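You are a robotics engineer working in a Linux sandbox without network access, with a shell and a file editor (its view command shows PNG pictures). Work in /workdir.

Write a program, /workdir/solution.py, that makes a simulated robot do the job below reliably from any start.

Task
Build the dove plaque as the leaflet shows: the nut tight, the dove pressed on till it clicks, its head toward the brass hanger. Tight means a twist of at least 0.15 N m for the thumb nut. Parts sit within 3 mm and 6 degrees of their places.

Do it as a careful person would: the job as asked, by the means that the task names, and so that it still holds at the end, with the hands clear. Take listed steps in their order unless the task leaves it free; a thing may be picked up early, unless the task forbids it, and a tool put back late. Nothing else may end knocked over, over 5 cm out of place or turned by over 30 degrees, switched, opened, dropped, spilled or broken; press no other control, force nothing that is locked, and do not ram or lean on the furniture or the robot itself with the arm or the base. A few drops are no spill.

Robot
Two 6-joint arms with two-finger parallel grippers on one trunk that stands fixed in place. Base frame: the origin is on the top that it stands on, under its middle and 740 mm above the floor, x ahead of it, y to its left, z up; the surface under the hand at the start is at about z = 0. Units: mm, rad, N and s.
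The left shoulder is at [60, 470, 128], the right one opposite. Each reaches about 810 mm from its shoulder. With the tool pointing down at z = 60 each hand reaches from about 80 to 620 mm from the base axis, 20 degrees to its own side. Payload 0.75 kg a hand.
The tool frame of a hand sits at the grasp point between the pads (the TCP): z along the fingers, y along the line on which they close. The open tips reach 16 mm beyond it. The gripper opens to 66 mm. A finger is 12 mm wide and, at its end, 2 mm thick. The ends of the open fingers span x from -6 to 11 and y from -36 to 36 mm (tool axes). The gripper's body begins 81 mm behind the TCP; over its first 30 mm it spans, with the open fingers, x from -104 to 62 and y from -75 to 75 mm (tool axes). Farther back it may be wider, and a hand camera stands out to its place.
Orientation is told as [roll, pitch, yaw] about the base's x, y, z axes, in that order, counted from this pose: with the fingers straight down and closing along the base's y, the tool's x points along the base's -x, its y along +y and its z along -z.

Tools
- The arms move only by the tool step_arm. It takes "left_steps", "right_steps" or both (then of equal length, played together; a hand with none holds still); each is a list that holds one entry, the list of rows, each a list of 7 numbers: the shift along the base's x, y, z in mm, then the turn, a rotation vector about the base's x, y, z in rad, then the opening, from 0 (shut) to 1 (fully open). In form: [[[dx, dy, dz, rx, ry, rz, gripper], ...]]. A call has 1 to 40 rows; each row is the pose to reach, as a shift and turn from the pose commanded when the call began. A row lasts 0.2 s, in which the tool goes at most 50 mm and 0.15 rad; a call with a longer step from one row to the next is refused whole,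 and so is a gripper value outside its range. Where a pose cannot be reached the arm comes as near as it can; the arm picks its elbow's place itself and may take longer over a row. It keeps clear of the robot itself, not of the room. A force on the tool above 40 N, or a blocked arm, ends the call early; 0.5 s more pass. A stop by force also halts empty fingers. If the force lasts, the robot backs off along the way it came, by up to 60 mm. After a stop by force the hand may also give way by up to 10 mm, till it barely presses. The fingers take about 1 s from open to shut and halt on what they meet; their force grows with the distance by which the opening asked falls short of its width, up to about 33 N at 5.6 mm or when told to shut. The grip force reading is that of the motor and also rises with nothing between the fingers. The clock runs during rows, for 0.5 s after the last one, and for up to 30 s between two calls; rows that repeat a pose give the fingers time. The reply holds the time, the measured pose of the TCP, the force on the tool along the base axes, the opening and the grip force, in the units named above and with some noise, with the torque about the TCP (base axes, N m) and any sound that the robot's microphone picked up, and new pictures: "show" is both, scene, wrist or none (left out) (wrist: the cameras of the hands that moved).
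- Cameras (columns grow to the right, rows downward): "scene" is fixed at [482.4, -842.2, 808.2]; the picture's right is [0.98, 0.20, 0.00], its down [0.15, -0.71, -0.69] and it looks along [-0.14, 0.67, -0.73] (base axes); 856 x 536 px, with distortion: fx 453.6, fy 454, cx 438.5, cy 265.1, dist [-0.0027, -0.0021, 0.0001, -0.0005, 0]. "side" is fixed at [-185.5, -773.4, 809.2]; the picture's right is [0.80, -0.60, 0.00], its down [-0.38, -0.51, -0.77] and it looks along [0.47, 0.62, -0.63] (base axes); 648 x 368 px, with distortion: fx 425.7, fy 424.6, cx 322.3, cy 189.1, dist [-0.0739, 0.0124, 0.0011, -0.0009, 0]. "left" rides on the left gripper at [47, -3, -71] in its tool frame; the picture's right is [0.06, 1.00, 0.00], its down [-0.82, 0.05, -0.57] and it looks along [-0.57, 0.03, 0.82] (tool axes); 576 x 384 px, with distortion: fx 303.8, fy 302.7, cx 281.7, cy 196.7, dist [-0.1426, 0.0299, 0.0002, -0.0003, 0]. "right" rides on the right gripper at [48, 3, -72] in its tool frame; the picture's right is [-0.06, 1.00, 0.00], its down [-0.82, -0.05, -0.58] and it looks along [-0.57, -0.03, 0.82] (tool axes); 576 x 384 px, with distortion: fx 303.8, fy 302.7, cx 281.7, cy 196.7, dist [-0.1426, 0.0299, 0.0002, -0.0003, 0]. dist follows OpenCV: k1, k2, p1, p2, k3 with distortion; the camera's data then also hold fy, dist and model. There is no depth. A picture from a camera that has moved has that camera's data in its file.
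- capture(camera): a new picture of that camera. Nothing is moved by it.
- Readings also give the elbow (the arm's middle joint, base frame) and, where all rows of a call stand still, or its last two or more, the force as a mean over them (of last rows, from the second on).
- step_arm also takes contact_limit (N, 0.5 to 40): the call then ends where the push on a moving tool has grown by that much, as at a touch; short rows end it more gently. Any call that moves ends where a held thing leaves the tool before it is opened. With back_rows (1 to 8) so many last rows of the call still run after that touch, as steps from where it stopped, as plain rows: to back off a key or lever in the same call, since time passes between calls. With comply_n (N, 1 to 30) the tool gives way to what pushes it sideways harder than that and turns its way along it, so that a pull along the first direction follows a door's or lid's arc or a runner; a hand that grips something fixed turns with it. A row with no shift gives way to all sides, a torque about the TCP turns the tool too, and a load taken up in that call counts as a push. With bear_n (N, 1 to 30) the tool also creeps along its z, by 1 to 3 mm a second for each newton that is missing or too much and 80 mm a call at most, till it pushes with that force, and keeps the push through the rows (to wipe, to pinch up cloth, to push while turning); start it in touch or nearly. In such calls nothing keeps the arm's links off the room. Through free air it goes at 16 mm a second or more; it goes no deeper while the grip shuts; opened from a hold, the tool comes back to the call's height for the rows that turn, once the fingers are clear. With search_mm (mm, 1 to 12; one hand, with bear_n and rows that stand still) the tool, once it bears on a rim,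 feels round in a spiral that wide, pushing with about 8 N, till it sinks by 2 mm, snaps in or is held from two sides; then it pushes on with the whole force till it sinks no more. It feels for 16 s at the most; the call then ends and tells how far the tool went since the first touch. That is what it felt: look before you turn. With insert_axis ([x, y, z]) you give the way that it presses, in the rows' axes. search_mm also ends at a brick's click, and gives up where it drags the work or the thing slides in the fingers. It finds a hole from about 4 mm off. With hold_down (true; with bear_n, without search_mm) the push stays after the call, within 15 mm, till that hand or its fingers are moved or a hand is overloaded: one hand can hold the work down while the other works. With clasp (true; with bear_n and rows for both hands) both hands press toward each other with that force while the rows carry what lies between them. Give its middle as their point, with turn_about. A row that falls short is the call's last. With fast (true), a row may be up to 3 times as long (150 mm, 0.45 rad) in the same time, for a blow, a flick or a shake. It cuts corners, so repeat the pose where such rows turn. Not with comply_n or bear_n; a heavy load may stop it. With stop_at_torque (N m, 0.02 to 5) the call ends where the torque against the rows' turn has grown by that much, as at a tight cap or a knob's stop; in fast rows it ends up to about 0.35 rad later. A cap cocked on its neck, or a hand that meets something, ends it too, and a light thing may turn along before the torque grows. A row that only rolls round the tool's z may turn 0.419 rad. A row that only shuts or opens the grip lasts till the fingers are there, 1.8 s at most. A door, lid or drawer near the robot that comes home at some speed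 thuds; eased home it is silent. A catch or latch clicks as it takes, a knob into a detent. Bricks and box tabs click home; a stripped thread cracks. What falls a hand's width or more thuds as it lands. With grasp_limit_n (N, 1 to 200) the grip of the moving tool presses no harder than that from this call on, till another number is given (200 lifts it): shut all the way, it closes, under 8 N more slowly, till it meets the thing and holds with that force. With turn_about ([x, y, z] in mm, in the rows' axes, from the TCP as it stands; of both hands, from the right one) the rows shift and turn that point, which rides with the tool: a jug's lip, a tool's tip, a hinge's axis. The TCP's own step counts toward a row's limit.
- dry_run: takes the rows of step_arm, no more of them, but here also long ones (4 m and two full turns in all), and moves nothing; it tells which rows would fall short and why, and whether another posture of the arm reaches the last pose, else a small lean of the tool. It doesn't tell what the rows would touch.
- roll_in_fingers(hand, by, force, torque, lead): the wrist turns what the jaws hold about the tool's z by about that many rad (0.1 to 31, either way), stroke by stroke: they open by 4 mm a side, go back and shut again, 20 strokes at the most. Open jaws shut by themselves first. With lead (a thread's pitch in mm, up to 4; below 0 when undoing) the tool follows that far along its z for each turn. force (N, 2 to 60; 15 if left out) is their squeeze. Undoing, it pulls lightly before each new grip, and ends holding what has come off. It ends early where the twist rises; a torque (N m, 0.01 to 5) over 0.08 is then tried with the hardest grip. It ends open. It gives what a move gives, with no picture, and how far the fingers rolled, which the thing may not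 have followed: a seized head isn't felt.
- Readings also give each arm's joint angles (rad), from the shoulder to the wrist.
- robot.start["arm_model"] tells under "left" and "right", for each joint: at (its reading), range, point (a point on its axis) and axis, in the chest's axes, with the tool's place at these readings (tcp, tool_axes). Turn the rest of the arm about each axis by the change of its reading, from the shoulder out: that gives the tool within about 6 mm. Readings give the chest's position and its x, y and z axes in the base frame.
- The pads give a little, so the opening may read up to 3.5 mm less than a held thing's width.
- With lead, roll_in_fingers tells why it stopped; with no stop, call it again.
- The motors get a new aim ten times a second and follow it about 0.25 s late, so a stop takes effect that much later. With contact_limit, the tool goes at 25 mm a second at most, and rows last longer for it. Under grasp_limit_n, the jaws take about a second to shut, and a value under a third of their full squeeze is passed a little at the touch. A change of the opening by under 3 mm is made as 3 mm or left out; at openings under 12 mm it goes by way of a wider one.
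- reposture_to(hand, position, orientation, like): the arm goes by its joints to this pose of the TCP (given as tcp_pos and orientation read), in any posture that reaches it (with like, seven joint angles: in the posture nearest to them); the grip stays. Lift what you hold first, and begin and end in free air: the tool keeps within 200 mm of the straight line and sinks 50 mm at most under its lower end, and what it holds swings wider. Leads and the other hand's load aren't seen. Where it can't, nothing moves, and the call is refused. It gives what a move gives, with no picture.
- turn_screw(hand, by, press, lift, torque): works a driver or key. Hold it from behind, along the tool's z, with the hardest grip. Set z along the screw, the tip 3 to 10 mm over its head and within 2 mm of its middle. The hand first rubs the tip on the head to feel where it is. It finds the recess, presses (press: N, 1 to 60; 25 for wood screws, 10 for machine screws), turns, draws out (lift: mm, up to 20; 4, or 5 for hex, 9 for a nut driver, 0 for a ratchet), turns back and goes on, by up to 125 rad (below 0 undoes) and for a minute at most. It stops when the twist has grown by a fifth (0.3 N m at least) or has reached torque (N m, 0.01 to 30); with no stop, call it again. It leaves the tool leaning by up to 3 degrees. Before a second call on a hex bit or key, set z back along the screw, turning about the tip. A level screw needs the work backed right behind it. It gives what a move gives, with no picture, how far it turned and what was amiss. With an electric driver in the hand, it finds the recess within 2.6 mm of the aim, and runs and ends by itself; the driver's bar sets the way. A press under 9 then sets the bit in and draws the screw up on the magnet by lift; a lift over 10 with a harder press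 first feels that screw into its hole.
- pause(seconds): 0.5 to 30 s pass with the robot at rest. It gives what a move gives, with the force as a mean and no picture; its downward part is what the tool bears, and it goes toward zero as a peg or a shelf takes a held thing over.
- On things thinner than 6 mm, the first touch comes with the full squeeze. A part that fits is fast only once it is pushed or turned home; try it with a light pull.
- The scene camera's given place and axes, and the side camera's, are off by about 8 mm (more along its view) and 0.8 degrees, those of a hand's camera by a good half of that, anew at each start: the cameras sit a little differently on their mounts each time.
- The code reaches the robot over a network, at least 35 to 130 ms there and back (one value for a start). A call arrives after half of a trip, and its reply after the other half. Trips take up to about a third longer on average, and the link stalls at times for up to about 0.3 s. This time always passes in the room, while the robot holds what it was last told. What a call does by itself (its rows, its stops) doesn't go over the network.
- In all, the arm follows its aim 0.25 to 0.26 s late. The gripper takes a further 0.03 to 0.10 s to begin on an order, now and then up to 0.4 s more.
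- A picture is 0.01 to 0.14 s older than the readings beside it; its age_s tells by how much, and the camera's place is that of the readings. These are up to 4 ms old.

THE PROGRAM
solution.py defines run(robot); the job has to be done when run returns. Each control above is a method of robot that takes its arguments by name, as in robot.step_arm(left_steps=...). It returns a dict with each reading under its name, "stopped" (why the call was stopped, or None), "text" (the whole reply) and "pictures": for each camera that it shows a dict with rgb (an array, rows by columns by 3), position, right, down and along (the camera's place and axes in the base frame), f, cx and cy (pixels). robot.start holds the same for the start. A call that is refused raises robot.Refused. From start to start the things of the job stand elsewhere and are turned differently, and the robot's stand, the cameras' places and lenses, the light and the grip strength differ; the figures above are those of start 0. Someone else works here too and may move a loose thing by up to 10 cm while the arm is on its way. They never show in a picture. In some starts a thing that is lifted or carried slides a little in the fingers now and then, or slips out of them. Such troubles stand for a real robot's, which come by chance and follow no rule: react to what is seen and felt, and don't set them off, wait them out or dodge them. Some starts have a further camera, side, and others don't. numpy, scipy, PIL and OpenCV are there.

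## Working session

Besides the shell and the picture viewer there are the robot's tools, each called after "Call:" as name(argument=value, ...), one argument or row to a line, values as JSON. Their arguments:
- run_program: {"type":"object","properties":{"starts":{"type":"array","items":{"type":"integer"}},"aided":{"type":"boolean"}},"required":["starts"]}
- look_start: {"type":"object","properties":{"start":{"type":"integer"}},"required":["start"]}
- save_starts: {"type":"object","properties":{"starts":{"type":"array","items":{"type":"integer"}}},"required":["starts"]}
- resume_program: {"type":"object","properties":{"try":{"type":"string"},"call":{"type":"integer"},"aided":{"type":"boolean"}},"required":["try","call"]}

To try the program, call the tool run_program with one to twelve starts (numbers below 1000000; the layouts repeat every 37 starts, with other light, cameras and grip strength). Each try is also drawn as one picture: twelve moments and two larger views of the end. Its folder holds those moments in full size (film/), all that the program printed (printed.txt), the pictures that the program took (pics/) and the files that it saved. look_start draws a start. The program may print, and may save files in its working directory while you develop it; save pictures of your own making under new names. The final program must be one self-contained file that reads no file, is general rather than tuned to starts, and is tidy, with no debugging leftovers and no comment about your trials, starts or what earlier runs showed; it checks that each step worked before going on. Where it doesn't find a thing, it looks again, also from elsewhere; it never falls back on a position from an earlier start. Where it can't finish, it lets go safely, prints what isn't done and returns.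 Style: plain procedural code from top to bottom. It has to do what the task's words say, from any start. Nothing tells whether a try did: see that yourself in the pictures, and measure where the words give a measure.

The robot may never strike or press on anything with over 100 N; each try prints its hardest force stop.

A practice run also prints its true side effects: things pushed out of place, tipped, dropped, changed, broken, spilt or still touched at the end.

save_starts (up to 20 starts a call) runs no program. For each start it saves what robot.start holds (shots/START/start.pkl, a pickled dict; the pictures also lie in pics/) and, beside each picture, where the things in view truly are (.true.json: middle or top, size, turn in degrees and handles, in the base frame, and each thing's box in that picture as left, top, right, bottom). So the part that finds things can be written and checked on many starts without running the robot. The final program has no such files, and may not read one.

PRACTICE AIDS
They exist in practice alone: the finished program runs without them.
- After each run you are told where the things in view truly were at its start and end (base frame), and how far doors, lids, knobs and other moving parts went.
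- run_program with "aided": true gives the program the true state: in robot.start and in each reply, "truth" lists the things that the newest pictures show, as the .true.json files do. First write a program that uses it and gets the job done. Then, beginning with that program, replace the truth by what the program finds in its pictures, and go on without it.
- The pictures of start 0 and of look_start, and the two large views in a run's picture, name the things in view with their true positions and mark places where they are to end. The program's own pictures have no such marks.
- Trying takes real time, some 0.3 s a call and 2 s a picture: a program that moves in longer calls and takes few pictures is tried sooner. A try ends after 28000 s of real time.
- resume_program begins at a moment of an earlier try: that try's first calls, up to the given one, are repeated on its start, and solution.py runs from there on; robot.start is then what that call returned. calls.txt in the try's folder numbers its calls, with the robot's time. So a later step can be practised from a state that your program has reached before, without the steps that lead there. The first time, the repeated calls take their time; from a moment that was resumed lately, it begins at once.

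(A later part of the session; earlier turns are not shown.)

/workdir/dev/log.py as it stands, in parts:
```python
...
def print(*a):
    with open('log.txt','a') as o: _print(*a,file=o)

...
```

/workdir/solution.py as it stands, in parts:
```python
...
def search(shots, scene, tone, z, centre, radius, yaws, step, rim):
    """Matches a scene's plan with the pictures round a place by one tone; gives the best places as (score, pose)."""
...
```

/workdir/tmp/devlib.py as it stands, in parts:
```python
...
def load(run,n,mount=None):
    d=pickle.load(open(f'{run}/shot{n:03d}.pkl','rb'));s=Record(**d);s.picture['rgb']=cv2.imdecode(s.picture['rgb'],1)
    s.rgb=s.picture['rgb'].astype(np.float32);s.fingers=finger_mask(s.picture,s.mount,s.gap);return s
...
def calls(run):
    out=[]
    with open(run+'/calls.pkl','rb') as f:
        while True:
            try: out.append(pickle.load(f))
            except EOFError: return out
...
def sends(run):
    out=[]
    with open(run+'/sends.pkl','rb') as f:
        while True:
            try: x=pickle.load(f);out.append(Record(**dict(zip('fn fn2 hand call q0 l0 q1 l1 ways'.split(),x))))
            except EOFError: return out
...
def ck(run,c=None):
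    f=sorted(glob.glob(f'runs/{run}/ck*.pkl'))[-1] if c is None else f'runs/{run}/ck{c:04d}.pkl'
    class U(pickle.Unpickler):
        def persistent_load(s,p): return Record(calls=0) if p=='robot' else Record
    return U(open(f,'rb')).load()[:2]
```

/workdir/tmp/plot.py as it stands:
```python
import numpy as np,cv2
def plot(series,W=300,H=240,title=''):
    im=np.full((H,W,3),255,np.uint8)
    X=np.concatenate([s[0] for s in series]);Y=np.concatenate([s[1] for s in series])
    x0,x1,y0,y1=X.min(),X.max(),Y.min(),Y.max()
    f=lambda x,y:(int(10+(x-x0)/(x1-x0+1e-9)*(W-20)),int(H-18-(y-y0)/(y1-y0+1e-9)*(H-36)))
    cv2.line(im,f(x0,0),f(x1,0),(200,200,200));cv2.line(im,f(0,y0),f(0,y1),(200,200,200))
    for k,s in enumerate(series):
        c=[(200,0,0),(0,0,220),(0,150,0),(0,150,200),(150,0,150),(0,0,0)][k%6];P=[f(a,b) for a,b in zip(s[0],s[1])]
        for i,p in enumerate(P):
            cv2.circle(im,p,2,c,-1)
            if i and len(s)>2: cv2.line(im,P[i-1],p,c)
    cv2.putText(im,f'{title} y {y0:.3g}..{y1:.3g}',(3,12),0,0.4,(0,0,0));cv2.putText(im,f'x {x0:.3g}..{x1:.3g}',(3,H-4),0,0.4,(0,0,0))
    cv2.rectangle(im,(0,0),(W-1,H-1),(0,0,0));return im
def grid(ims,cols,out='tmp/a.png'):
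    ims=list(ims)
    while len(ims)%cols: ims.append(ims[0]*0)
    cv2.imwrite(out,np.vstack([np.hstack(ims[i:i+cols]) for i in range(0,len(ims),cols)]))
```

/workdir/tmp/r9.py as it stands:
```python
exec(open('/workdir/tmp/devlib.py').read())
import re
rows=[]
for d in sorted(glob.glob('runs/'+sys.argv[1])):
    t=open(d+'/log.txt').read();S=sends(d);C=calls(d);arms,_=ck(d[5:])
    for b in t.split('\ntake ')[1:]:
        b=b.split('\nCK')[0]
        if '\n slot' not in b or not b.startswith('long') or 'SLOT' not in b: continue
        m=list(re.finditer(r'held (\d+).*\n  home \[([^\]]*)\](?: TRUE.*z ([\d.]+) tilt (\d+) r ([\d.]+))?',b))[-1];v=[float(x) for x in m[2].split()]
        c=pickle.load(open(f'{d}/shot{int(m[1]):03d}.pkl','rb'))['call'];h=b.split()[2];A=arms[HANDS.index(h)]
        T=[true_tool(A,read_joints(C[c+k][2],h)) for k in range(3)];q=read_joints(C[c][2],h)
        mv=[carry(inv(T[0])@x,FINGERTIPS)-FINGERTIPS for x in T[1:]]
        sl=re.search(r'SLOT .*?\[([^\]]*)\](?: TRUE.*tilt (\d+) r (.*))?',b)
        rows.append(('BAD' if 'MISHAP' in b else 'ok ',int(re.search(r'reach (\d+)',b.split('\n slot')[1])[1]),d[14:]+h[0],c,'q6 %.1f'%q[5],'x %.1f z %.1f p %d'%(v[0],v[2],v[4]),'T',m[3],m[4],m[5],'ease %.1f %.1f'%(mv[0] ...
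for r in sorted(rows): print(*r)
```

```bash
cd /workdir && cat src/90_centre* src/95_run*
```

```text
# ---------------------------------------------------------------- the disc, the nut and the dove

DISC_SEAT = PLATE_TOP + RAY_HEIGHT
NUT_SEAT = DISC_SEAT + DISC_HEIGHT
THREAD_TOP, DOVE_SEAT = 44.8, 52.8
STROKE = 10 * np.pi / 6
TIGHT, WRIST_FRICTION = 0.15, 0.05
JOINT_STIFFNESS = 280e3


def take_upright(arms, table, kind, suits=lambda arm, grasp: True):
    """Takes the one thing of its kind with an upright hand, after laying it nearer if only a leaning hand reaches it."""
    things = [thing for thing in table.loose if thing.kind == kind]
    if not things:
        raise Lost(f"the {kind} is missing")
    for _ in range(3):
        arm = take(arms, table, things[0], lambda arm, grasp: tilt_of(grasp) > 0.1 or suits(arm, grasp))
        if tilt_of(arm.hold) < 0.1:
            return arm, things[0]
        put_aside(arm, table)
    raise Mishap(f"the {kind} cannot be taken upright")


def facing(arm, table):
    """The yaw on the plate of a round held thing at which the wrist is not rolled."""
    return heading(arm, table.plate[:3, 3]) - yaw_of(table.plate) + yaw_of(DOWN @ arm.hold)


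def over_bolt(arm, table, entry, aside):
    """Lines the held thing up over the bolt, after a look past it from so far aside; gives the plate's pose."""
    for _ in range(3):
        planned = table.plate
        view = max((planned @ entry @ inv(arm.hold) @ pose((0, side * aside, 0)) for side in (1, -1)),
                   key=lambda tool: (can_take(arm, table, tool), tool[0, 3] - 3 * reach_of(arm, tool)))
        travel(arm, table, view, above=16)
        hover(arm, view, 12)
        plate = see_both(arm, table)
        if not can_take(arm, table, plate @ entry @ inv(arm.hold)) or tilt_of(arm.hold) > 0.15:
            break
        if apart(plate, planned) < 12:
            line_up(arm, plate @ entry, (0.4, 0.4))
            return plate
    raise Mishap(f"the {arm.held.kind} cannot be put on as it is held")


def onto_bolt(arm, entry):
    """Lowers the held thing over the bolt's end, feeling round for its hole in wider and wider circles if it lands beside that."""
    lower(arm, held_from(arm, entry)[2] + 5, 1)
    for size in np.arange(0.007, 0.04, 0.005):
        print("  onto" if held_from(arm, entry)[2] < -3.5 else "  poked", held_from(arm, entry) * K6, bearing_down(arm))  # DEV
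        if held_from(arm, entry)[2] < -3.5:
            return
        turn_wrist(arm, [(size * np.sin(angle), size * np.cos(angle), 0) for angle in np.arange(0, 7.5, 0.5)] + [(0, 0, 0)])
    ease(arm)
    raise Mishap(f"the {arm.held.kind} did not go onto the bolt")


def see_on_bolt(shot, table, kind, seat):
    """Measures how a thing sits on the bolt; gives its pose on the plate, or None if it is not there."""
    below = Record(plate=table.plate, fitted=[thing for thing in table.fitted if thing.kind != kind])
    plate = watch_plate(shot, below, [(MODELS[kind], table.plate @ seat)])
    table.plate = below.plate
    fit = fit_part([shot], plate_scene(below, plate), kind, plate @ seat,
                   leash([0.5, 0.5, 5, 0.01, 0.01, 0.1]), (10, 6, 3, 1.5))
    print("  ON BOLT", kind, shot.n, "share %.2f" % fit.share, six(inv(plate) @ fit.frame) * K6, truth_of(kind))  # DEV
    return inv(plate) @ fit.frame if fit.share > 0.55 and apart(fit.frame, plate) < 2.5 else None


def slip_on(arms, table, kind, height, aside):
    """Slips the disc or the nut down the bolt till it rests at that height."""
    arm, thing = take_upright(arms, table, kind)
    seat = flat(0, 0, facing(arm, table), height)
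    plate = over_bolt(arm, table, levelled(seat, BOLT_TOP), aside)
    onto_bolt(arm, plate @ levelled(seat, BOLT_TOP))
    move_joints(arm, line(arm, arm.joints, (0, 0, 3 - held_from(arm, plate @ seat)[2])), step=5)
    lower(arm, held_from(arm, plate @ seat)[2] - 0.5, 1)
    let_go(arm)
    seen = see_on_bolt(look_down(arm), table, kind, seat)
    if seen is None:
        raise Lost(f"the {kind} is not on the bolt")
    if kind == "disc" and seen[2, 3] > height + 2.7:
        thing.frame = table.plate @ seen
        raise Mishap("the disc does not lie down on the rays")
    note_fitted(table, thing, seen)


def roll(arm, angle, pace=0.4, **options):
    """Turns the wrist alone by so much in each row; tells whether the torque ended that."""
    command = arm.joints + arm.lead
    path = [command + (0, 0, 0, 0, 0, part) for part in np.linspace(0, angle, int(abs(angle) / pace) + 2)[1:]]
    take_readings(arm, arm.robot.step_arm(**as_rows(arm, path), **options))
    arm.lead = path[-1] - arm.joints
    if arm.reply["stopped"]:
        note_stop(arm)
    return bool(arm.reply["stopped"])


def ease(arm):
    """Takes the command back to where the joints are, so that the hand neither presses nor springs when it opens."""
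    arm.ways = np.zeros(6)
    send(arm, [arm.joints + trail(arm, arm.joints, arm.ways)])


def press(arm, force):
    """Adds about so much to the downward push, by winding up the shoulder and the elbow, each for its lever."""
    elbow_lever = FOREARM * np.sin(arm.joints[1] + arm.joints[2])
    sink(arm, force * reach_of(arm, arm.tool) ** 2 / JOINT_STIFFNESS, force * elbow_lever / JOINT_STIFFNESS)


def twist(arm):
    """The mean of some readings of the torque with which the wrist turns clockwise."""
    axis = tool_pose(arm.hand, arm.joints)[:3, 2]
    return -np.mean([arm.robot.pause(seconds=0.5)[arm.hand + "_moment"] @ axis for _ in range(5)])


def grip_nut(arm, table, nut):
    """Measures how high the nut sits and shuts the fingers on it, the wrist rolled back and in line with the bolt."""
    def grasp(plate):
        turn = heading(arm, plate[:3, 3]) - yaw_of(plate) + STROKE / 2
        return plate @ flat(0, 0, turn, max(NUT_SEAT + 5.5, nut.seat[2, 3] + 4)) @ DOWN @ pose((-0.8, 0, -FINGERTIPS[2]))

    arm.grip = GRIPS["nut"].opening / 66
    travel(arm, table, grasp(table.plate), above=45)
    shot = look(arm)
    for thing in (nut, table.fitted[-2]):
        seen = see_on_bolt(shot, table, thing.kind, thing.seat)
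        if seen is None:
            raise Mishap(f"the {thing.kind} was not made out on the bolt")
        thing.seat = pose((0, 0, seen[2, 3])) if thing is nut else seen
    reach_down(arm, grasp(watch_plate(shot, table)))
    set_grip(arm, 0)
    if abs(arm.gap - GRIPS["nut"].width + 0.5) > 3:
        raise Mishap("the fingers did not shut on the nut")


def holds_twist(arm):
    """Turns on in small steps as long as the nut resists; tells whether it then takes well over the twist asked."""
    for step in range(14):
        roll(arm, 0.035)
        torque = twist(arm) - WRIST_FRICTION
        print("  twist %.3f" % torque, arm.reply[arm.hand + "_contact_force"][2])  # DEV
        if torque > 1.4 * TIGHT:
            return True
        if step > 1 and torque < 0.6 * TIGHT:
            break
    return False


def tighten_nut(arms, table):
    """Screws the nut down stroke by stroke, pressing on it so that the plate does not turn along."""
    nut = table.fitted[-1]
    arm = busy_arm(arms, table)
    for _ in range(14):
        grip_nut(arm, table, nut)
        press(arm, 9)
        table.tight = nut.seat[2, 3] < NUT_SEAT + 2.2 and holds_twist(arm) and carry(arm.tool, FINGERTIPS)[2] > NUT_SEAT + 1
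        if not table.tight:
            roll(arm, STROKE / 2 - arm.joints[5], 0.2, stop_at_torque=TIGHT)
        print("  tips %.1f" % carry(arm.tool, FINGERTIPS)[2], arm.reply[arm.hand + "_contact_force"][2])  # DEV
        ease(arm)
        let_go(arm)
        if table.tight:
            return
    raise Mishap("the nut does not get tight")


def find_hanger(arm, table):
    """Looks behind which white slot the hanger is, and counts the plate's yaw from there."""
    shares = np.zeros(6)
    for roll_angle in (0, 1.57, -1.57, 2.9):
        shot = view_plate(arm, table, roll_angle, 0)
        for k in range(6):
            fit = fit_part([shot], plate_scene(table), "hanger", flat(0, 0, 2 * k * SLOT_ANGLE),
                           leash([1, 1, 0.1, 0.001, 0.001, 0.01]), (3, 1.5))
            shares[k] = max(shares[k], fit.share * (fit.count > 30))
        print("  hanger", shot.n, shares)  # DEV
        if shares.max() > max(0.6, np.sort(shares)[-2] + 0.25):
            turn = flat(0, 0, 2 * shares.argmax() * SLOT_ANGLE)
            table.plate = table.plate @ turn
            for thing in table.fitted:
                thing.seat = inv(turn) @ thing.seat
            return
    raise Mishap("the hanger was not made out")


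def has_clicked(arm):
    return "snap" in arm.heard or "click" in arm.heard


def press_home(arm, table):
    """Presses the held dove on, harder and harder, till it clicks; where no click is heard, a light pull tells if it is fast."""
    for _ in range(10):
        if not has_clicked(arm) and bearing_down(arm) < 30:
            press(arm, 4)
            print("  press", arm.reply[arm.hand + "_contact_force"], "%.1f" % held_from(arm, table.plate)[2], arm.heard)  # DEV
    if not has_clicked(arm):
        ease(arm)
        sink(arm, -10)
        if held_from(arm, see_both(arm, table))[2] > DOVE_SEAT + 2.5:
            raise Mishap("the dove did not click")
        lower(arm, held_from(arm, table.plate)[2] - DOVE_SEAT, 1)


def fit_dove(arms, table):
    """Presses the dove onto the bolt's end with its head toward the hanger."""
    find_hanger(busy_arm(arms, table), table)
    entry = pose((0, 0, BOLT_TOP))
    arm, dove = take_upright(arms, table, "dove", lambda arm, grasp: can_take(arm, table, table.plate @ entry @ grasp, 0.05))
    plate = over_bolt(arm, table, entry, 0)
    arm.heard = ""
    try:
        onto_bolt(arm, plate @ entry)
        if abs(held_from(arm, see_both(arm, table))[5]) > 0.05:
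            turn_wrist(arm, [(0, 0, held_from(arm, table.plate)[5])])
        press_home(arm, table)
    except Mishap:
        if not has_clicked(arm):
            raise
    note_fitted(table, dove, pose((0, 0, DOVE_SEAT)))
    arm.held = None
    ease(arm)
    let_go(arm)
    seen = see_on_bolt(look_down(arm), table, "dove", dove.seat)
    if seen is None or abs(yaw_of(seen)) > 0.09 or abs(seen[2, 3] - DOVE_SEAT) > 3:
        raise Unfinished("the dove has clicked, but it was not seen to sit straight")


# ---------------------------------------------------------------- the job

STEPS_WITHOUT_GAIN = 30
MISHAPS_WITHOUT_GAIN = 10


def undone(table):
    """What is left of the job, in words."""
    left = [f"{still_to_fit(table, kind)} x {kind} to be put on" for kind in KINDS if still_to_fit(table, kind)]
    return left + ([] if table.tight else ["the nut to be tightened"])


def free_hands(arms, table):
    """Lays down what the hands hold and lifts them clear."""
    for arm in arms:
        if is_holding(arm) and arm.held.kind == "plate":
            lay_down(arm, levelled(arm.tool @ arm.hold))
        elif is_holding(arm):
            put_aside(arm, table)
        elif arm.held is not None or arm.grip == 0:
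            table.known = table.known and arm.held is None
            ease(arm)
            let_go(arm)


def next_step(arms, table):
    """Does the next thing in the leaflet's order, after picking off what lies on other things.

    The rays are looked over when a set is complete and whenever they may have been disturbed.
    """
    free_hands(arms, table)
    if not table.known:
        survey(arms, table)
    elif any(height_of(thing) > 3 for thing in table.loose):
        put_aside(take(arms, table, max(table.loose, key=height_of)), table)
    elif not table.inspected and 0 < len(table.fitted) <= 12:
        inspect_rays(arms, table)
    elif still_to_fit(table, "long ray"):
        fit_ray(arms, table, "long ray")
    elif still_to_fit(table, "short ray"):
        fit_ray(arms, table, "short ray")
    elif still_to_fit(table, "disc"):
        slip_on(arms, table, "disc", DISC_SEAT, 70)
    elif still_to_fit(table, "nut"):
        slip_on(arms, table, "nut", THREAD_TOP, 0)
    elif not table.tight:
        tighten_nut(arms, table)
    else:
        fit_dove(arms, table)


def build(robot, arms, table):
    """Goes on step by step, trying again after a mishap, for as long as the plaque grows."""
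    most = steps = mishaps = 0
    while undone(table):
        checkpoint(arms, table)  # DEV
        try:
            next_step(arms, table)
        except (Mishap, robot.Refused) as mishap:
            print("MISHAP", mishap, "call", robot.calls)  # DEV
            mishaps += 1
            table.known, table.inspected = table.known and not isinstance(mishap, Lost), False
            if mishaps > MISHAPS_WITHOUT_GAIN:
                raise Unfinished(mishap) from mishap
        steps += 1
        if len(table.fitted) + table.tight > most:
            most, steps, mishaps = len(table.fitted) + table.tight, 0, 0
        elif steps > STEPS_WITHOUT_GAIN:
            raise Unfinished("the work does not get any further")


def withdraw(robot, arms, table):
    """Lets go of everything and takes both hands clear."""
    for _ in range(3):
        try:
            free_hands(arms, table)
            for arm in arms:
                park(arm, table)
            return
        except (Mishap, robot.Refused) as mishap:
            print("While taking the hands clear:", mishap)


def run(robot):
    robot = Spy(robot)  # DEV
    arms = [new_arm(robot, hand) for hand in HANDS]
    arms[0].other, arms[1].other = arms[1], arms[0]
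    table = Record(plate=np.eye(4), bench=np.eye(4), loose=[], fitted=[], outline=None, leaflet=None, surveys=0,
                   known=False, calibrated=False, inspected=True, tight=False)
    finish(robot, arms, table)  # DEV
def finish(robot, arms, table):  # DEV
    try:
        build(robot, arms, table)
        print("The plaque is built.")
    except Unfinished as reason:
        print(f"Stopped, because {reason}. Not done:", "; ".join(undone(table)) or "the dove's place is not confirmed")
    withdraw(robot, arms, table)
```

```bash
cd /workdir && cat tmp/devlib.py | head -60; cat dev/log.py; ls runs | grep 043
```

```text
import glob,pickle,time,sys
exec(''.join(open(f).read() for f in sorted(glob.glob('/workdir/src/*.py'))))
sys.path.insert(0,'/workdir/tmp')
from plot import plot,grid
np.set_printoptions(precision=2,suppress=True,linewidth=200)
_l=pickle.load(open('/workdir/shots/0/start.pkl','rb'));NOM={h:inv(tool_pose(h,read_joints(_l,h)))@camera_axes(_l['pictures'][h]) for h in HANDS}
def mkshot(pic,reply,h,mount=None):
    q=read_joints(reply,h);mount=NOM[h] if mount is None else mount
    s=Record(picture=pic,rgb=pic['rgb'].astype(np.float32),hand=h,joints=q,gap=reply[h+'_finger_gap'],maps=None)
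    s.camera=tool_pose(h,q)@mount;s.fingers=finger_mask(pic,mount,s.gap);return s
def draw(shot,scene,idx,sc=1.0,crop=None,txt=''):
    im=cv2.resize(shot.picture['rgb'][...,::-1],None,fx=sc,fy=sc,interpolation=cv2.INTER_CUBIC).copy()
    c=cv2.findContours(shot.fingers.astype(np.uint8),cv2.RETR_LIST,cv2.CHAIN_APPROX_NONE)[0]
    cv2.polylines(im,[(x*sc).astype(np.int32) for x in c],False,(255,0,255))
    for i in idx:
        E=visible_edges(shot,scene,[i])
        if not len(E.points): continue
        uv,n=edge_pixels(shot,scene[i][1],E.points,E.ways);g,_,st=find_edges(E,scene[i][1],1.5);o=norm(g-uv,axis=1)
        for p,a,b in zip(uv,o,st): cv2.circle(im,tuple(np.round((p+.5)*sc-.5).astype(int).tolist()),1 if sc>1.2 else 0,(0,255,0) if abs(a)<.9 and b>4.8 else (0,0,255),-1)
    if crop: im=im[int(crop[1]*sc):int(crop[3]*sc),int(crop[0]*sc):int(crop[2]*sc)].copy()
    cv2.putText(im,txt,(4,im.shape[0]-6),0,0.45,(0,255,255));return im
def true_pose(t):
    x,y,z=t['centre'];a=np.radians(t['yaw']);n=t['name']
    if n=='back plate': return flat(x,y,a+np.pi/2)@pose((-22,0,0))
    if n=='long ray': return flat(x,y,a)@pose((-53.5,0,0))
    if n=='short ray': return flat(x,y,a)@pose((-37.5,0,0))
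    if n=='wooden dove': return flat(x,y,a+np.pi/2)@pose((2.3,0,0))
    return flat(x,y,a)
KIND={'back plate':'plate','long ray':'long ray','short ray':'short ray','clamp disc':'disc','thumb nut':'nut','wooden dove':'dove'}
def load(run,n,mount=None):
    d=pickle.load(open(f'{run}/shot{n:03d}.pkl','rb'));s=Record(**d);s.picture['rgb']=cv2.imdecode(s.picture['rgb'],1)
    s.rgb=s.picture['rgb'].astype(np.float32);s.fingers=finger_mask(s.picture,s.mount,s.gap);return s
def nshots(run): return len(glob.glob(run+'/shot*.pkl'))
from scipy.spatial import cKDTree
def allpts(model): return np.vstack([np.insert(p.points,2,z,axis=1) for p in model for z in (p.top,p.bottom)])
def bundle(make,x,shots,frames,sp,spread=[30]*3+[.1]*3,iters=3,reach=1.5,names=None):
    x=np.array(x,float);x0=x.copy();sp=np.broadcast_to(sp,x.shape);pri=list(frames)
    for it in range(iters):
        m=make(x);A=allpts(m);tree=cKDTree(A);dA=[]
        for j in range(len(x)):
            d=np.zeros(len(x));d[j]=1e-6;B=allpts(make(x+d))
            if len(B)!=len(A): d=-d;B=allpts(make(x+d))
            dA.append((B-A)/d[j])
        H=np.diag(1/sp**2);g=(x-x0)/sp**2;rs=[];sh=[]
        for i,s in enumerate(shots):
            f=fit_thing(s,[(m,pri[i])],[0],leash(spread),(4,3,reach));frames[i]=F=f.frame;sh.append(f.share)
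            P,W,C=visible_edges(s,[(m,F)],[0])
            if len(P)<20: continue
            uv,n=edge_pixels(s.picture,F,P,W);o,st=find_edges(yellowness(s) if m[0].tone==GOLD else s.rgb,uv,n,C,reach);idx=tree.query(P)[1]
            w=ramp(st,3,9)/(1+(o/(0.4*reach))**2)**2
            Jx=np.array([((project(s.picture,carry(F,P+1e-3*d[idx]))-uv)*n).sum(1)*1e3 for d in dA]).T
            Jf=np.array([((project(s.picture,carry(F@from_six(d),P))-uv)*n).sum(1)*1e5 for d in np.eye(6)*1e-5]).T
            S=np.diag(1/np.array(spread,float)**2);Hff=Jf.T@(Jf*w[:,None])+S;Hxf=Jx.T@(Jf*w[:,None]);gf=-Jf.T@(w*o)+S@six(inv(pri[i])@F)
            H+=Jx.T@(Jx*w[:,None])-Hxf@np.linalg.solve(Hff,Hxf.T);g+=-Jx.T@(w*o)-Hxf@np.linalg.solve(Hff,gf);rs.append(np.sqrt((w*o*o).sum()/w.sum()))
        x-=np.linalg.solve(H,g)
    print('rms %.2f share %.2f'%(np.mean(rs),np.mean(sh)))
    if names: print(' '.join(f'{n}={v:.2f}({s:.2f})' for n,v,s in zip(names,x,np.sqrt(np.diag(inv(H))))))
    return x
def calls(run):
    out=[]

import pickle, os, time
np.set_printoptions(precision=2,suppress=True,linewidth=200)
DEV=Record(n=0,truth={},robot=None)
class Spy:
    def __init__(s,robot):
        s.r=robot;s.start=robot.start;s.Refused=robot.Refused;s.note(robot.start);s.calls=0
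        with open('calls.pkl','wb') as o: pickle.dump(('start',{},{k:v for k,v in s.start.items() if k not in('pictures','truth')}),o)
    def note(s,reply):
        if 'truth' in reply and reply.get('pictures'): DEV.truth=reply['truth']
    def __getattr__(s,name):
        def f(**kw):
            r=getattr(s.r,name)(**kw);s.calls+=1;s.note(r)
            with open('calls.pkl','ab') as o: pickle.dump((name,kw,{k:v for k,v in r.items() if k not in('pictures','truth')}),o)
            if r.get('stopped'): print('  [call',s.calls,name,'STOPPED:',r['stopped'],']')
            return r
        return f
_make_shot=make_shot
def make_shot(arm,picture):
    s=_make_shot(arm,picture);s.n=DEV.n;DEV.n+=1
    d=dict(vars(s));d.pop('rgb');d.pop('fingers');d.pop('arm');d['hand']=arm.hand;d['hold']=getattr(arm,'hold',None);d['held']=arm.held and arm.held.kind;t=getattr(DEV,'table',None);d['plate']=t and t.plate;d['fitted']=t and [(x.kind,x.seat) for x in t.fitted];p=dict(picture);p['rgb']=cv2.imencode('.png',p['rgb'])[1];d['picture']=p
    d['mount']=arm.mount;d['truth']=DEV.truth;d['tag']=getattr(DEV,'tag',None);d['call']=getattr(arm.robot,'calls',0)
    pickle.dump(d,open(f'shot{s.n:03d}.pkl','wb'))
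    return s
def true_pose(t):
    x,y,z=t['centre'];a=np.radians(t['yaw']);n=t['name']
    if n=='back plate': return flat(x,y,a+np.pi/2)@pose((-22,0,0))
    if n=='long ray': return flat(x,y,a)@pose((-53.5,0,0))
    if n=='short ray': return flat(x,y,a)@pose((-37.5,0,0))
    if n=='wooden dove': return flat(x,y,a+np.pi/2)@pose((2.3,0,0))
    return flat(x,y,a)
KIND={'back plate':'plate','long ray':'long ray','short ray':'short ray','clamp disc':'disc','thumb nut':'nut','wooden dove':'dove'}

_print=print
def print(*a):
    with open('log.txt','a') as o: _print(*a,file=o)

K6=np.array([1,1,1,1e3,1e3,1e3])
import sys,io,glob,types
class _P(pickle.Pickler):
    def persistent_id(s,o): return 'robot' if isinstance(o,Spy) else 'Record' if o is Record else None
def checkpoint(arms,table):
    DEV.table=table;c=arms[0].robot.calls
    with open(f'ck{c:04d}.pkl','wb') as f: _P(f).dump((arms,table,DEV.n))
    print('CK',c,len(table.fitted),'t',max(a.reply['clock'] for a in arms))
_run=run
def run(robot):
    if robot.start.get('clock',1)==0: return _run(robot)
    robot=Spy(robot)
    class U(pickle.Unpickler):
        def persistent_load(s,p): return robot if p=='robot' else Record
    arms,table,DEV.n=U(io.BytesIO(RESUME[1])).load();robot.calls=RESUME[0];DEV.table=table
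    finish(robot,arms,table)
_finish=finish
def finish(robot,arms,table):
    try: _finish(robot,arms,table)
    except Exception:
        import traceback;print('CRASH',traceback.format_exc()[-1500:])
def truth_near(frame,x=40):
    T=DEV.truth
    if not T: return ''
    p=carry(frame,(x,0,0));t=min(T,key=lambda t:norm(np.array(t['centre'])-p));o=f"TRUE {t['name'][:5]} z {t['centre'][2]} tilt {t.get('tilt')}"
    for b in T:
        if b['name']=='back plate': o+=' r %.1f'%norm(np.array(t['centre'][:2])-true_pose(b)[:2,3])
    return o
_send=send
def send(arm,commands,**o):
    a=(arm.joints.copy(),arm.lead.copy());_send(arm,commands,**o)
    with open('sends.pkl','ab') as f: pickle.dump((sys._getframe(1).f_code.co_name,sys._getframe(2).f_code.co_name,arm.hand,arm.robot.calls,*a,arm.joints.copy(),arm.lead.copy(),arm.ways.copy()),f)
def truth_of(kind):
    T=DEV.truth
    if not T: return ''
    o='';P=[b for b in T if b['name']=='back plate']
    for t in T:
        if KIND.get(t['name'])==kind and P:
            P=true_pose(P[0]);o=f"TRUE z {t['foot_top_z']} tilt {t['tilt']} plateyaw {np.degrees(yaw_of(P)):.0f} rel {six(inv(P)@true_pose(t))[[0,1,5]]*(1,1,57.3)}"
    return o
043_start100
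043_start102
043_start103
043_start105
043_start106
043_start138
043_start82
043_start94
043_start96
043_start97
043_start98
043_start99
```

```bash
cd /workdir && sed -n 60,100p tmp/devlib.py; python3 - <<'E'
exec(open('/workdir/tmp/devlib.py').read())
import re
d='runs/043_start100'
t=open(d+'/log.txt').read();C=calls(d)
b=[b for b in t.split('\ntake ')[1:] if b.startswith('long') and 'SLOT' in b][0].split('\nCK')[0]
print(b)
m=list(re.finditer(r'held (\d+).*\n  home',b))[-1]
c=pickle.load(open(f'{d}/shot{int(m[1]):03d}.pkl','rb'))['call']
for k in range(-2,5): print(c+k,C[c+k][0],[ (len(v[0]), v[0][-1][-1]) for kk,v in C[c+k][1].items() if 'steps' in kk])
E
```

```text
    out=[]
    with open(run+'/calls.pkl','rb') as f:
        while True:
            try: out.append(pickle.load(f))
            except EOFError: return out
def track(run,h):
    C=calls(run);T=tool_pose(h,read_joints(C[0][2],h));out=[(0,joint_angles(h,T),read_joints(C[0][2],h),C[0][2],0)]
    for i,(n,kw,r) in enumerate(C):
        if h+'_steps' not in kw or n!='step_arm': continue
        row=kw[h+'_steps'][0][-1];T=T.copy();T[:3,3]+=row[:3];T[:3,:3]=pose(turn=row[3:6])[:3,:3]@T[:3,:3]
        if r['stopped']: T=tool_pose(h,read_joints(r,h))
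        out.append((i,joint_angles(h,T),read_joints(r,h),r,len(kw[h+'_steps'][0])))
    return out
def cload(run,n):
    s=load(run,n);S,E,M=pickle.load(open(run+'/cal.pkl','rb'))[s.hand];s.cam0=s.camera;s.camera=S@tool_pose(s.hand,s.joints+E)@M;return s
K6=np.array([1,1,1,1e3,1e3,1e3])
def sends(run):
    out=[]
    with open(run+'/sends.pkl','rb') as f:
        while True:
            try: x=pickle.load(f);out.append(Record(**dict(zip('fn fn2 hand call q0 l0 q1 l1 ways'.split(),x))))
            except EOFError: return out
import io
def ck(run,c=None):
    f=sorted(glob.glob(f'runs/{run}/ck*.pkl'))[-1] if c is None else f'runs/{run}/ck{c:04d}.pkl'
    class U(pickle.Unpickler):
        def persistent_load(s,p): return Record(calls=0) if p=='robot' else Record
    return U(open(f,'rb')).load()[:2]
long ray left [145.48 344.26   0.03  -0.    -0.    -1.63] [0. 0. 0. 0. 0. 0.] call 101
  see long ray 33 share 0.99 n 115 [-0.01  0.23 -0.2  -0.17  0.47  2.54]
  fingers [np.float64(17.5), np.float64(17.5)]
  down [-1.05  2.84 -1.81] reach 194 8.3
  gap 17.9 [-1.05  2.74 -1.91]
 slot 3 reach 424
  plate 34 share 0.97 n 266 [ 0.43 -0.74 -0.44  3.8   0.74 -0.33]
  held 34 share 1.00 1.00 n 91 [-0.08  0.04  0.02  2.8  -1.44 33.65] 17.9
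  miss [ 0.99 -1.45 -0.02 -0.47  6.45 32.4 ] height 14.0
  miss [ 0.59  0.23 -0.01 -2.14  0.49 -0.68] height 15.6
  dipped [  1.9    0.7   -0.77   6.48 -24.53   8.77]
  plate 35 share 0.97 n 200 [-1.23  1.22 -0.23 -0.16 -0.53 -9.27]
  held 35 share 0.89 0.89 n 81 [ 0.1   0.04  0.01  0.46 26.97 -4.93] 17.9
  seen [ 0.56  0.05  0.45  8.15 -1.47 13.21] TRUE long  z 15.0 tilt 1 r 88.2
  pushed [-0.45 -0.01  0.55  8.18  2.61  6.22]
  sunk [-0.94 -0.04  0.77  6.17  7.6   6.29]
  sunk [-2.17 -0.39  1.02  8.2  12.66  5.28]
  sunk [-2.17 -0.39  1.02  8.2  12.66  5.28]
  sunk [-2.17 -0.39  1.02  8.2  12.66  5.28]
  plate 36 share 0.97 n 212 [ 0.39 -1.32 -0.14 -0.98  0.24  3.44]
  held 36 share 0.96 0.96 n 88 [  0.12   0.     0.03  -0.43 -14.4   -1.34] 17.9
  home [-0.79  0.02  0.3   9.03 -0.54 -0.58] TRUE long  z 15.0 tilt 0 r 86.6
  plate 37 share 0.95 n 264 [-0.04  0.56 -0.26  6.66  2.97 -2.65]
  plate 38 share 0.96 n 564 [ 0.09 -0.11 -0.55 -0.24 -2.98  1.73]
  SLOT 3 37 2 share 0.92 n 210 [-0.64 -0.03  0.   -0.16  1.33  0.78] TRUE long  z 15.0 tilt 0 r 86.6
123 step_arm [(2, 0.0)]
124 step_arm [(2, 0.0)]
125 capture []
126 step_arm [(1, 0.0)]
127 step_arm [(1, 0.3924242424242424)]
128 step_arm [(5, 0.3924242424242424)]
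129 step_arm [(3, 1.0)]
```

```bash
cd /workdir && sed -i 's/T=\[true_tool(A,read_joints(C\[c+k\]\[2\],h)) for k in range(3)\];q=read_joints(C\[c\]\[2\],h)/T=[true_tool(A,read_joints(C[c+k][2],h)) for k in (-1,1,2)];q=read_joints(C[c-1][2],h)/' tmp/r9.py && python3 tmp/r9.py '043*'
```

```text
BAD 412 98l 373 q6 2.5 x -0.7 z -0.2 p 0 T 15.0 0 87.0 ease 0.2 0.0 open 0.7 -0.3 -> 88.4
BAD 416 105l 268 q6 2.5 x -0.4 z -1.0 p -6 T 15.0 1 87.9 ease -0.4 0.2 open -0.1 0.3 -> 90.0
BAD 429 94l 150 q6 2.5 x -0.7 z -0.3 p -3 T 15.0 0 88.3 ease 0.0 0.0 open 0.1 0.0 -> 89.1
BAD 499 100l 260 q6 -1.5 x -0.9 z 1.6 p 10 T 15.0 0 87.3 ease -0.2 1.6 open -0.4 1.7 -> 88.2
BAD 501 100l 198 q6 -1.4 x -0.8 z 1.2 p 7 T 15.0 0 86.7 ease -0.3 0.3 open -0.4 0.3 -> 88.4
BAD 504 96l 313 q6 1.4 x -0.7 z 0.8 p 10 T 15.0 0 86.8 ease -0.3 -0.1 open 0.0 -0.0 -> 88.6
BAD 563 103l 210 q6 0.5 x -0.7 z 2.1 p 36 T 15.0 3 88.0 ease -0.7 0.9 open -0.8 0.2 -> 90.0
BAD 564 100l 385 q6 -0.5 x -0.6 z 0.2 p 9 T 15.0 1 86.9 ease 0.2 1.5 open -0.8 2.0 -> 88.9
BAD 566 98l 252 q6 0.5 x -0.7 z 0.5 p 3 T 15.0 0 87.1 ease 0.2 1.2 open -0.1 1.6 -> 88.0
BAD 568 103l 129 q6 0.5 x -0.5 z 0.6 p 20 T 15.0 2 88.0 ease -0.3 4.6 open -0.4 4.5 -> 90.9
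BAD 569 82l 250 q6 0.5 x -0.1 z 2.3 p 33 T 17.0 3 86.6 ease -0.1 -0.0 open -1.0 0.3 -> 89.5
BAD 570 98l 167 q6 0.4 x -0.5 z 0.8 p 21 T 15.0 2 87.2 ease -1.9 7.2 open -2.4 5.3 -> 90.2
BAD 571 105l 150 q6 0.5 x -0.5 z 1.0 p 20 T 15.0 2 87.4 ease -0.8 3.7 open -0.9 3.6 -> 89.1
BAD 571 94l 342 q6 0.5 x -0.7 z 1.0 p 14 T 15.0 1 87.6 ease -0.6 3.8 open -0.6 3.5 -> 89.8
ok  408 103l 364 q6 2.6 x -0.6 z -0.0 p 4 T 15.0 1 87.0 ease -0.2 0.1 open -0.2 0.1 -> 86.3
ok  413 98l 422 q6 2.5 x -0.5 z -1.3 p -8 T 15.0 1 87.0 ease 0.2 -0.0 open 0.6 -0.1 -> 87.0
ok  413 99r 122 q6 3.0 x -0.6 z -0.2 p 0 T 15.0 0 87.2 ease -0.0 -0.0 open 1.4 -0.1 -> 87.2
ok  414 96r 188 q6 2.9 x -0.8 z 1.0 p 8 T 15.0 0 86.9 ease -0.0 -0.0 open -0.1 -0.0 -> 86.9
ok  415 82r 302 q6 2.9 x -0.5 z -0.5 p -3 T 15.0 0 86.4 ease 0.1 -0.1 open 0.1 -0.1 -> 86.4
ok  415 98l 345 q6 -2.5 x -0.5 z -0.3 p 0 T 15.0 1 87.3 ease -0.0 0.1 open -0.0 0.1 -> 87.3
ok  416 106r 126 q6 2.8 x -0.4 z -1.5 p -14 T 15.0 0 87.2 ease 0.0 0.0 open -0.0 -0.0 -> 87.2
ok  417 105l 319 q6 2.5 x -0.4 z -0.2 p -1 T 15.0 1 87.2 ease 0.1 -0.0 open -0.3 -0.0 -> 87.2
ok  418 103l 301 q6 -2.4 x -0.8 z 1.0 p 8 T 15.0 0 87.3 ease 0.1 -0.0 open 0.3 0.1 -> 87.6
ok  418 94r 397 q6 2.9 x -1.1 z 1.3 p 10 T 15.0 0 86.5 ease 0.0 0.1 open -0.0 0.1 -> 86.5
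ok  419 106l 156 q6 -2.5 x -0.6 z -1.1 p -12 T 15.0 0 87.4 ease 0.1 0.0 open 0.4 -0.1 -> 87.4
ok  419 97l 164 q6 2.5 x -0.4 z -0.6 p -1 T 15.0 1 87.4 ease -0.7 -0.0 open -0.6 -0.0 -> 88.1
ok  421 100r 442 q6 2.9 x -0.5 z -0.6 p -4 T 15.0 0 86.5 ease -0.1 0.5 open 0.1 0.6 -> 86.6
ok  423 94l 125 q6 -2.6 x -0.5 z -0.1 p 8 T 15.0 2 87.5 ease 0.1 0.0 open 0.1 -0.0 -> 87.5
ok  423 96l 219 q6 -2.6 x -0.8 z -0.1 p 0 T 15.0 0 87.5 ease 0.2 -0.1 open 1.0 -0.0 -> 87.5
ok  423 99l 245 q6 -2.5 x -0.7 z 0.4 p 1 T 15.0 0 87.4 ease 0.1 -0.0 open -0.1 -0.0 -> 87.4
ok  424 100l 125 q6 -2.5 x -0.8 z 0.3 p 0 T 15.0 0 86.6 ease -0.1 0.0 open 0.2 0.0 -> 86.6
ok  424 97l 215 q6 -2.5 x -0.4 z -0.5 p 2 T 15.0 1 87.5 ease 0.1 0.0 open -0.2 -0.0 -> 87.5
ok  425 100l 160 q6 2.5 x -1.0 z 0.9 p 5 T 15.0 0 87.7 ease 0.3 -0.1 open 0.2 -0.1 -> 87.1
ok  425 105l 349 q6 -2.5 x -0.6 z -0.4 p -8 T 15.0 0 87.3 ease -0.1 0.1 open 0.1 0.1 -> 87.3
ok  425 106l 182 q6 2.5 x -0.7 z 0.1 p 3 T 15.0 0 87.7 ease 0.2 0.0 open 0.1 0.0 -> 87.7
ok  425 82l 121 q6 -2.5 x -0.6 z -1.6 p -15 T 15.0 0 87.4 ease 0.1 0.0 open -0.0 0.0 -> 87.4
ok  426 96l 248 q6 2.5 x -0.8 z 0.8 p 8 T 15.0 0 87.3 ease -0.2 0.3 open -0.3 0.4 -> 87.9
ok  426 99l 277 q6 2.5 x -1.0 z 1.1 p 10 T 15.0 0 87.1 ease -0.1 -0.0 open 0.2 0.0 -> 87.1
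ok  427 82l 148 q6 2.5 x -0.5 z -1.4 p -9 T 15.0 1 87.3 ease 0.1 -0.0 open 0.1 -0.0 -> 87.3
ok  429 94l 205 q6 2.5 x -0.4 z -0.9 p -2 T 15.0 1 86.9 ease -0.4 0.2 open 0.4 0.2 -> 86.9
ok  433 138l 95 q6 -2.5 x -0.5 z -1.2 p -7 T 15.0 0 87.2 ease 0.3 -0.2 open 0.0 -0.2 -> 87.2
ok  437 138l 134 q6 2.5 x -0.6 z -0.8 p -5 T 15.0 0 87.0 ease 0.0 -0.1 open 0.0 -0.1 -> 86.3
ok  450 99r 151 q6 -2.0 x -0.6 z 0.1 p 3 T 15.0 1 87.6 ease 0.0 -0.0 open 0.5 0.1 -> 87.6
ok  453 105r 119 q6 -2.0 x -0.4 z -0.6 p 3 T 15.0 2 86.5 ease -0.3 0.1 open -0.0 0.2 -> 86.5
ok  457 98r 218 q6 -2.0 x -0.7 z 0.6 p 3 T 15.0 1 86.6 ease 0.1 0.1 open 0.1 0.1 -> 86.8
ok  460 103r 176 q6 -2.0 x -0.6 z 0.7 p 12 T 15.0 1 87.1 ease -0.1 -0.1 open -0.1 -0.1 -> 87.1
ok  475 105r 208 q6 1.8 x 0.2 z -0.9 p -3 T 15.0 1 87.5 ease -0.1 0.1 open -0.3 -0.1 -> 87.3
ok  478 103r 267 q6 1.8 x -0.5 z -0.3 p 1 T 15.0 1 87.5 ease 0.1 0.0 open 0.0 -0.0 -> 86.8
ok  498 100l 319 q6 -1.4 x -0.9 z 1.5 p 8 T 15.0 0 87.3 ease -0.2 0.1 open -0.2 0.1 -> 87.3
ok  499 97l 242 q6 1.4 x -0.5 z -0.2 p 1 T 15.0 1 87.4 ease 0.1 0.0 open 0.6 -1.3 -> 87.4
ok  500 106l 217 q6 -1.4 x -0.5 z 0.4 p 8 T 15.0 2 87.1 ease 0.1 -0.0 open 0.1 -0.0 -> 87.1
ok  501 100l 354 q6 1.4 x -0.9 z 1.0 p 4 T 15.0 0 86.8 ease 0.2 0.1 open 0.4 0.1 -> 86.8
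ok  501 96l 281 q6 -1.5 x -0.9 z 0.9 p 5 T 15.0 0 87.0 ease 0.2 -0.2 open 0.2 -0.2 -> 87.0
ok  501 99l 311 q6 -1.4 x -0.7 z 1.3 p 9 T 15.0 1 88.2 ease 0.1 0.1 open 0.0 0.1 -> 88.2
ok  502 103l 390 q6 -1.3 x -0.5 z 0.3 p 4 T 15.0 1 87.4 ease -0.1 0.0 open -0.2 0.0 -> 87.2
ok  502 98l 453 q6 -1.4 x -0.8 z 3.0 p 36 T 15.0 2 87.6 ease -0.2 0.1 open 0.2 0.1 -> 87.6
ok  503 106l 254 q6 1.4 x -0.6 z -0.1 p 0 T 15.0 0 86.6 ease 0.0 0.0 open -0.5 0.0 -> 87.6
ok  504 82l 181 q6 -1.4 x -0.3 z -0.4 p 8 T 15.0 3 87.1 ease 0.0 0.2 open -0.1 -0.3 -> 87.1
ok  504 82l 215 q6 1.4 x -0.6 z -1.6 p 3 T 15.0 3 87.6 ease -0.1 0.1 open -0.1 0.1 -> 87.3
ok  504 94l 237 q6 -1.4 x -0.5 z 0.5 p 3 T 15.0 1 87.3 ease 0.1 -0.0 open 0.1 -0.0 -> 87.3
ok  505 97l 284 q6 -1.4 x -0.3 z -0.5 p 1 T 15.0 1 87.9 ease -0.1 0.4 open -0.3 0.4 -> 87.9
ok  507 105l 438 q6 -1.3 x -1.2 z 3.8 p 47 T 15.0 3 86.6 ease -0.1 0.2 open 0.0 0.3 -> 87.6
ok  509 94l 271 q6 1.3 x -0.6 z 0.9 p 16 T 15.0 1 86.7 ease -0.0 0.0 open -0.6 -0.1 -> 86.7
ok  510 96l 378 q6 1.3 x -0.7 z 1.1 p 15 T 15.0 1 87.0 ease -0.4 0.8 open -0.2 0.7 -> 87.4
ok  513 138l 202 q6 -1.3 x -0.7 z 1.9 p 25 T 15.0 2 87.0 ease 0.1 -0.1 open 0.1 -0.1 -> 87.0
ok  514 138l 161 q6 1.4 x -0.9 z -1.0 p 1 T 15.0 2 86.7 ease -0.0 -0.0 open -1.0 -0.0 -> 86.7
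ok  541 97r 396 q6 -1.0 x -0.4 z -0.2 p 8 T 15.0 1 87.0 ease -0.1 0.1 open 0.1 -0.1 -> 87.0
ok  559 100l 476 q6 -0.5 x -0.6 z -0.1 p 1 T 15.0 0 86.9 ease -0.0 0.0 open -0.2 -0.0 -> 86.9
ok  559 103l 332 q6 0.5 x -0.7 z 0.2 p 2 T 15.0 0 87.4 ease 0.0 -0.0 open -0.2 -1.1 -> 87.4
ok  561 98l 313 q6 0.4 x -0.5 z 0.3 p 14 T 15.0 2 87.1 ease 0.1 -0.0 open -0.2 -0.6 -> 87.1
ok  565 105l 241 q6 0.5 x -0.5 z -0.1 p -1 T 15.0 0 87.8 ease 0.1 -0.0 open 0.1 0.0 -> 87.8
ok  565 106l 287 q6 -0.5 x -0.8 z 0.6 p 6 T 15.0 0 86.9 ease 0.0 -0.0 open 0.6 1.2 -> 87.5
ok  565 98l 488 q6 -0.4 x -0.8 z 1.4 p 14 T 15.0 0 87.5 ease -0.1 0.1 open -0.5 -2.1 -> 87.5
ok  566 82l 335 q6 -0.5 x -0.5 z 0.4 p 12 T 15.0 1 86.5 ease 0.2 0.5 open -0.9 -1.0 -> 87.9
ok  568 99l 338 q6 -0.5 x -0.6 z 0.5 p 12 T 15.0 1 88.3 ease -0.0 -0.0 open 0.2 -0.9 -> 88.3
ok  569 97l 336 q6 -0.5 x -0.4 z 0.6 p 14 T 15.0 1 87.3 ease 0.1 0.0 open 0.1 0.0 -> 86.6
ok  570 94l 310 q6 -0.5 x -0.7 z 0.5 p 2 T 15.0 0 86.0 ease -0.1 0.1 open -0.1 0.1 -> 86.0
ok  570 97l 138 q6 0.4 x -0.3 z -0.7 p 2 T 15.0 1 86.2 ease 0.0 0.0 open 0.0 0.0 -> 86.2
ok  573 96l 426 q6 -0.5 x 0.5 z 1.6 p 27 T 15.0 0 87.9 ease 0.1 -0.2 open 0.2 -0.0 -> 87.1
ok  576 138l 273 q6 -0.4 x -0.2 z -2.2 p -21 T 15.0 0 87.1 ease -0.2 0.1 open -1.1 -0.3 -> 87.8
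ok  580 138l 229 q6 0.5 x -0.9 z 3.0 p 44 T 15.0 3 87.8 ease 0.2 -0.0 open 0.3 -0.4 -> 87.8
```

```bash
cd /workdir && cat > tmp/r10.py <<'E'
exec(open('/workdir/tmp/devlib.py').read())
import re
np.set_printoptions(precision=0,suppress=True,linewidth=200)
rows=[]
for d in sorted(glob.glob('runs/'+sys.argv[1])):
    t=open(d+'/log.txt').read();S={s.call:s for s in sends(d)};C=calls(d);arms,_=ck(d[5:])
    for b in t.split('\ntake ')[1:]:
        b=b.split('\nCK')[0]
        if '\n slot' not in b or not b.startswith('long') or 'SLOT' not in b: continue
        m=list(re.finditer(r'held (\d+).*\n  home \[([^\]]*)\](?: TRUE.*z ([\d.]+) tilt (\d+) r ([\d.]+))?',b))[-1]
        c=pickle.load(open(f'{d}/shot{int(m[1]):03d}.pkl','rb'))['call'];h=b.split()[2]
        r=int(re.search(r'reach (\d+)',b.split('\n slot')[1])[1]);s=S[c+1]
        if r>540 or 'MISHAP' in b: rows.append(('BAD' if 'MISHAP' in b else 'ok ',r,d[14:]+h[0],c,'dq',str((s.q1-s.q0)*1e3),'lead',str(s.l0*1e3),str(s.l1*1e3),'F',str(np.array(C[c-1][2][h+'_contact_force'])),str(np.array(C[c+1][2][h+'_contact_force']))))
for r in sorted(rows): print(*r)
E
python3 tmp/r10.py '043*' | sed 's/\.//g; s/  */ /g'
```

```text
BAD 412 98l 373 dq [ 1 0 -0 -0 0 1] lead [ 3 10 -7 7 -3 -3] [ -1 -22 -7 0 -0 -1] F [-4 5 10] [ 2 -10 3]
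BAD 416 105l 268 dq [ 1 0 -2 -2 5 2] lead [ 2 -2 -3 -3 -3 0] [ -1 -22 -5 2 -5 -2] F [ 0 -1 7] [-2 7 -3]
BAD 429 94l 150 dq [-1 -1 1 1 -2 -2] lead [ 3 4 -3 -1 -4 8] [ 1 -21 -8 -1 2 2] F [ 1 -3 12] [ 0 -3 2]
BAD 499 100l 260 dq [ 1 -0 -6 -1 10 1] lead [-10 23 3 -16 -1 1] [ -1 -26 -1 1 -10 -1] F [-0 7 18] [-8 13 -3]
BAD 501 100l 198 dq [ 1 -1 2 0 2 1] lead [-10 19 4 -16 -1 -0] [ -1 -24 -9 -0 -2 -1] F [-3 12 14] [-2 6 -3]
BAD 504 96l 313 dq [-1 -0 0 -0 -0 -1] lead [ 6 18 2 10 4 -1] [ 1 -25 -7 0 0 1] F [-4 7 12] [ 0 -3 1]
BAD 563 103l 210 dq [ 0 -0 -2 -1 -0 -1] lead [ 2 12 9 5 1 -2] [ -0 -28 -5 1 0 1] F [ 4 -16 18] [-4 19 -4]
BAD 564 100l 385 dq [ 0 -2 -1 0 3 0] lead [-2 -1 4 -4 7 1] [ -0 -27 -6 -0 -3 -0] F [ 6 -12 10] [-8 17 -4]
BAD 566 98l 252 dq [ 1 -0 -4 0 4 1] lead [ 4 13 0 2 5 3] [ -1 -29 -3 -0 -4 -1] F [-5 16 8] [-3 14 -3]
BAD 568 103l 129 dq [ -1 -2 -11 1 11 -2] lead [ 1 10 -5 3 5 -1] [ 1 -26 4 -1 -11 2] F [ 1 -9 9] [-5 20 -3]
BAD 569 82l 250 dq [ 1 -1 2 -3 -2 2] lead [ 5 -7 15 11 22 -7] [ -1 -28 -9 3 2 -2] F [ 5 -26 21] [-2 8 12]
BAD 570 98l 167 dq [ 1 1 -26 -1 20 1] lead [ 2 12 11 6 3 -1] [ -1 -30 19 1 -20 -1] F [-3 10 10] [-3 17 -2]
BAD 571 105l 150 dq [-0 -2 -8 2 5 -0] lead [ 2 -9 19 5 -11 -1] [ 0 -27 1 -2 -5 0] F [-5 19 5] [-5 22 -3]
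BAD 571 94l 342 dq [ -1 1 -14 2 12 -1] lead [ 3 -5 12 3 4 2] [ 1 -29 7 -2 -12 1] F [ 5 -18 11] [-6 22 -2]
ok 541 97r 396 dq [ 0 -1 1 0 -0 0] lead [-5 9 4 -4 -1 -1] [ -0 -27 -8 -0 0 -0] F [-2 -4 8] [ 0 -1 -2]
ok 559 100l 476 dq [ 0 -0 0 -0 -0 0] lead [-2 1 2 -4 12 4] [ -0 -28 -7 0 0 -0] F [ 2 -5 9] [ 3 -8 4]
ok 559 103l 332 dq [ 0 -2 4 -1 -4 0] lead [-0 0 3 5 -1 -1] [ -0 -26 -11 1 4 -0] F [-5 16 5] [ 2 -8 4]
ok 561 98l 313 dq [ 1 -2 4 -1 -4 -1] lead [ 1 -3 3 4 2 -1] [ -1 -26 -11 1 4 1] F [-0 -1 9] [ 4 -17 6]
ok 565 105l 241 dq [-0 -1 3 2 -2 -1] lead [ 1 -2 1 4 5 -2] [ 0 -28 -10 -2 2 1] F [-5 17 4] [-3 12 -3]
ok 565 106l 287 dq [-0 -2 4 1 -4 -0] lead [-5 15 9 -5 6 -1] [ 0 -26 -11 -1 4 0] F [ 10 -20 16] [ 7 -17 6]
ok 565 98l 488 dq [ 1 -0 1 0 -0 -1] lead [-1 20 5 -4 9 3] [ -1 -28 -8 -0 0 1] F [-1 3 13] [-4 8 -1]
ok 566 82l 335 dq [ 0 4 -9 -2 8 0] lead [-1 3 -2 -4 9 4] [ -0 -32 2 2 -8 -0] F [ 8 -17 15] [-0 0 1]
ok 568 99l 338 dq [ 0 -1 3 -0 -3 2] lead [-4 2 4 -4 9 3] [ -0 -27 -10 0 3 -2] F [ 11 -23 14] [-7 16 -4]
ok 569 97l 336 dq [ 0 -0 1 0 -0 0] lead [-1 2 -2 -1 5 -2] [ -0 -28 -8 -0 0 -0] F [-7 17 4] [ 1 -3 2]
ok 570 94l 310 dq [ 0 5 -10 -1 8 0] lead [-2 -5 11 -4 5 1] [ -0 -34 3 1 -8 -0] F [ 7 -13 17] [-11 25 -0]
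ok 570 97l 138 dq [ 0 0 -0 0 0 0] lead [ 1 -18 4 3 7 -0] [ -0 -29 -7 -0 -0 -0] F [ 1 -5 7] [-0 5 3]
ok 573 96l 426 dq [-1 -1 3 2 -3 -0] lead [-2 13 -6 1 7 -0] [ 1 -27 -10 -2 3 0] F [-1 3 14] [ 10 -24 8]
ok 576 138l 273 dq [ 0 5 -9 0 7 -1] lead [ -1 -15 16 -4 3 2] [ -0 -34 2 -0 -7 1] F [ 5 -11 15] [-10 26 1]
ok 580 138l 229 dq [ 0 2 -5 -1 5 2] lead [ 1 -3 6 3 -0 -2] [ -0 -32 -2 1 -5 -2] F [-6 25 1] [-4 15 -5]
```

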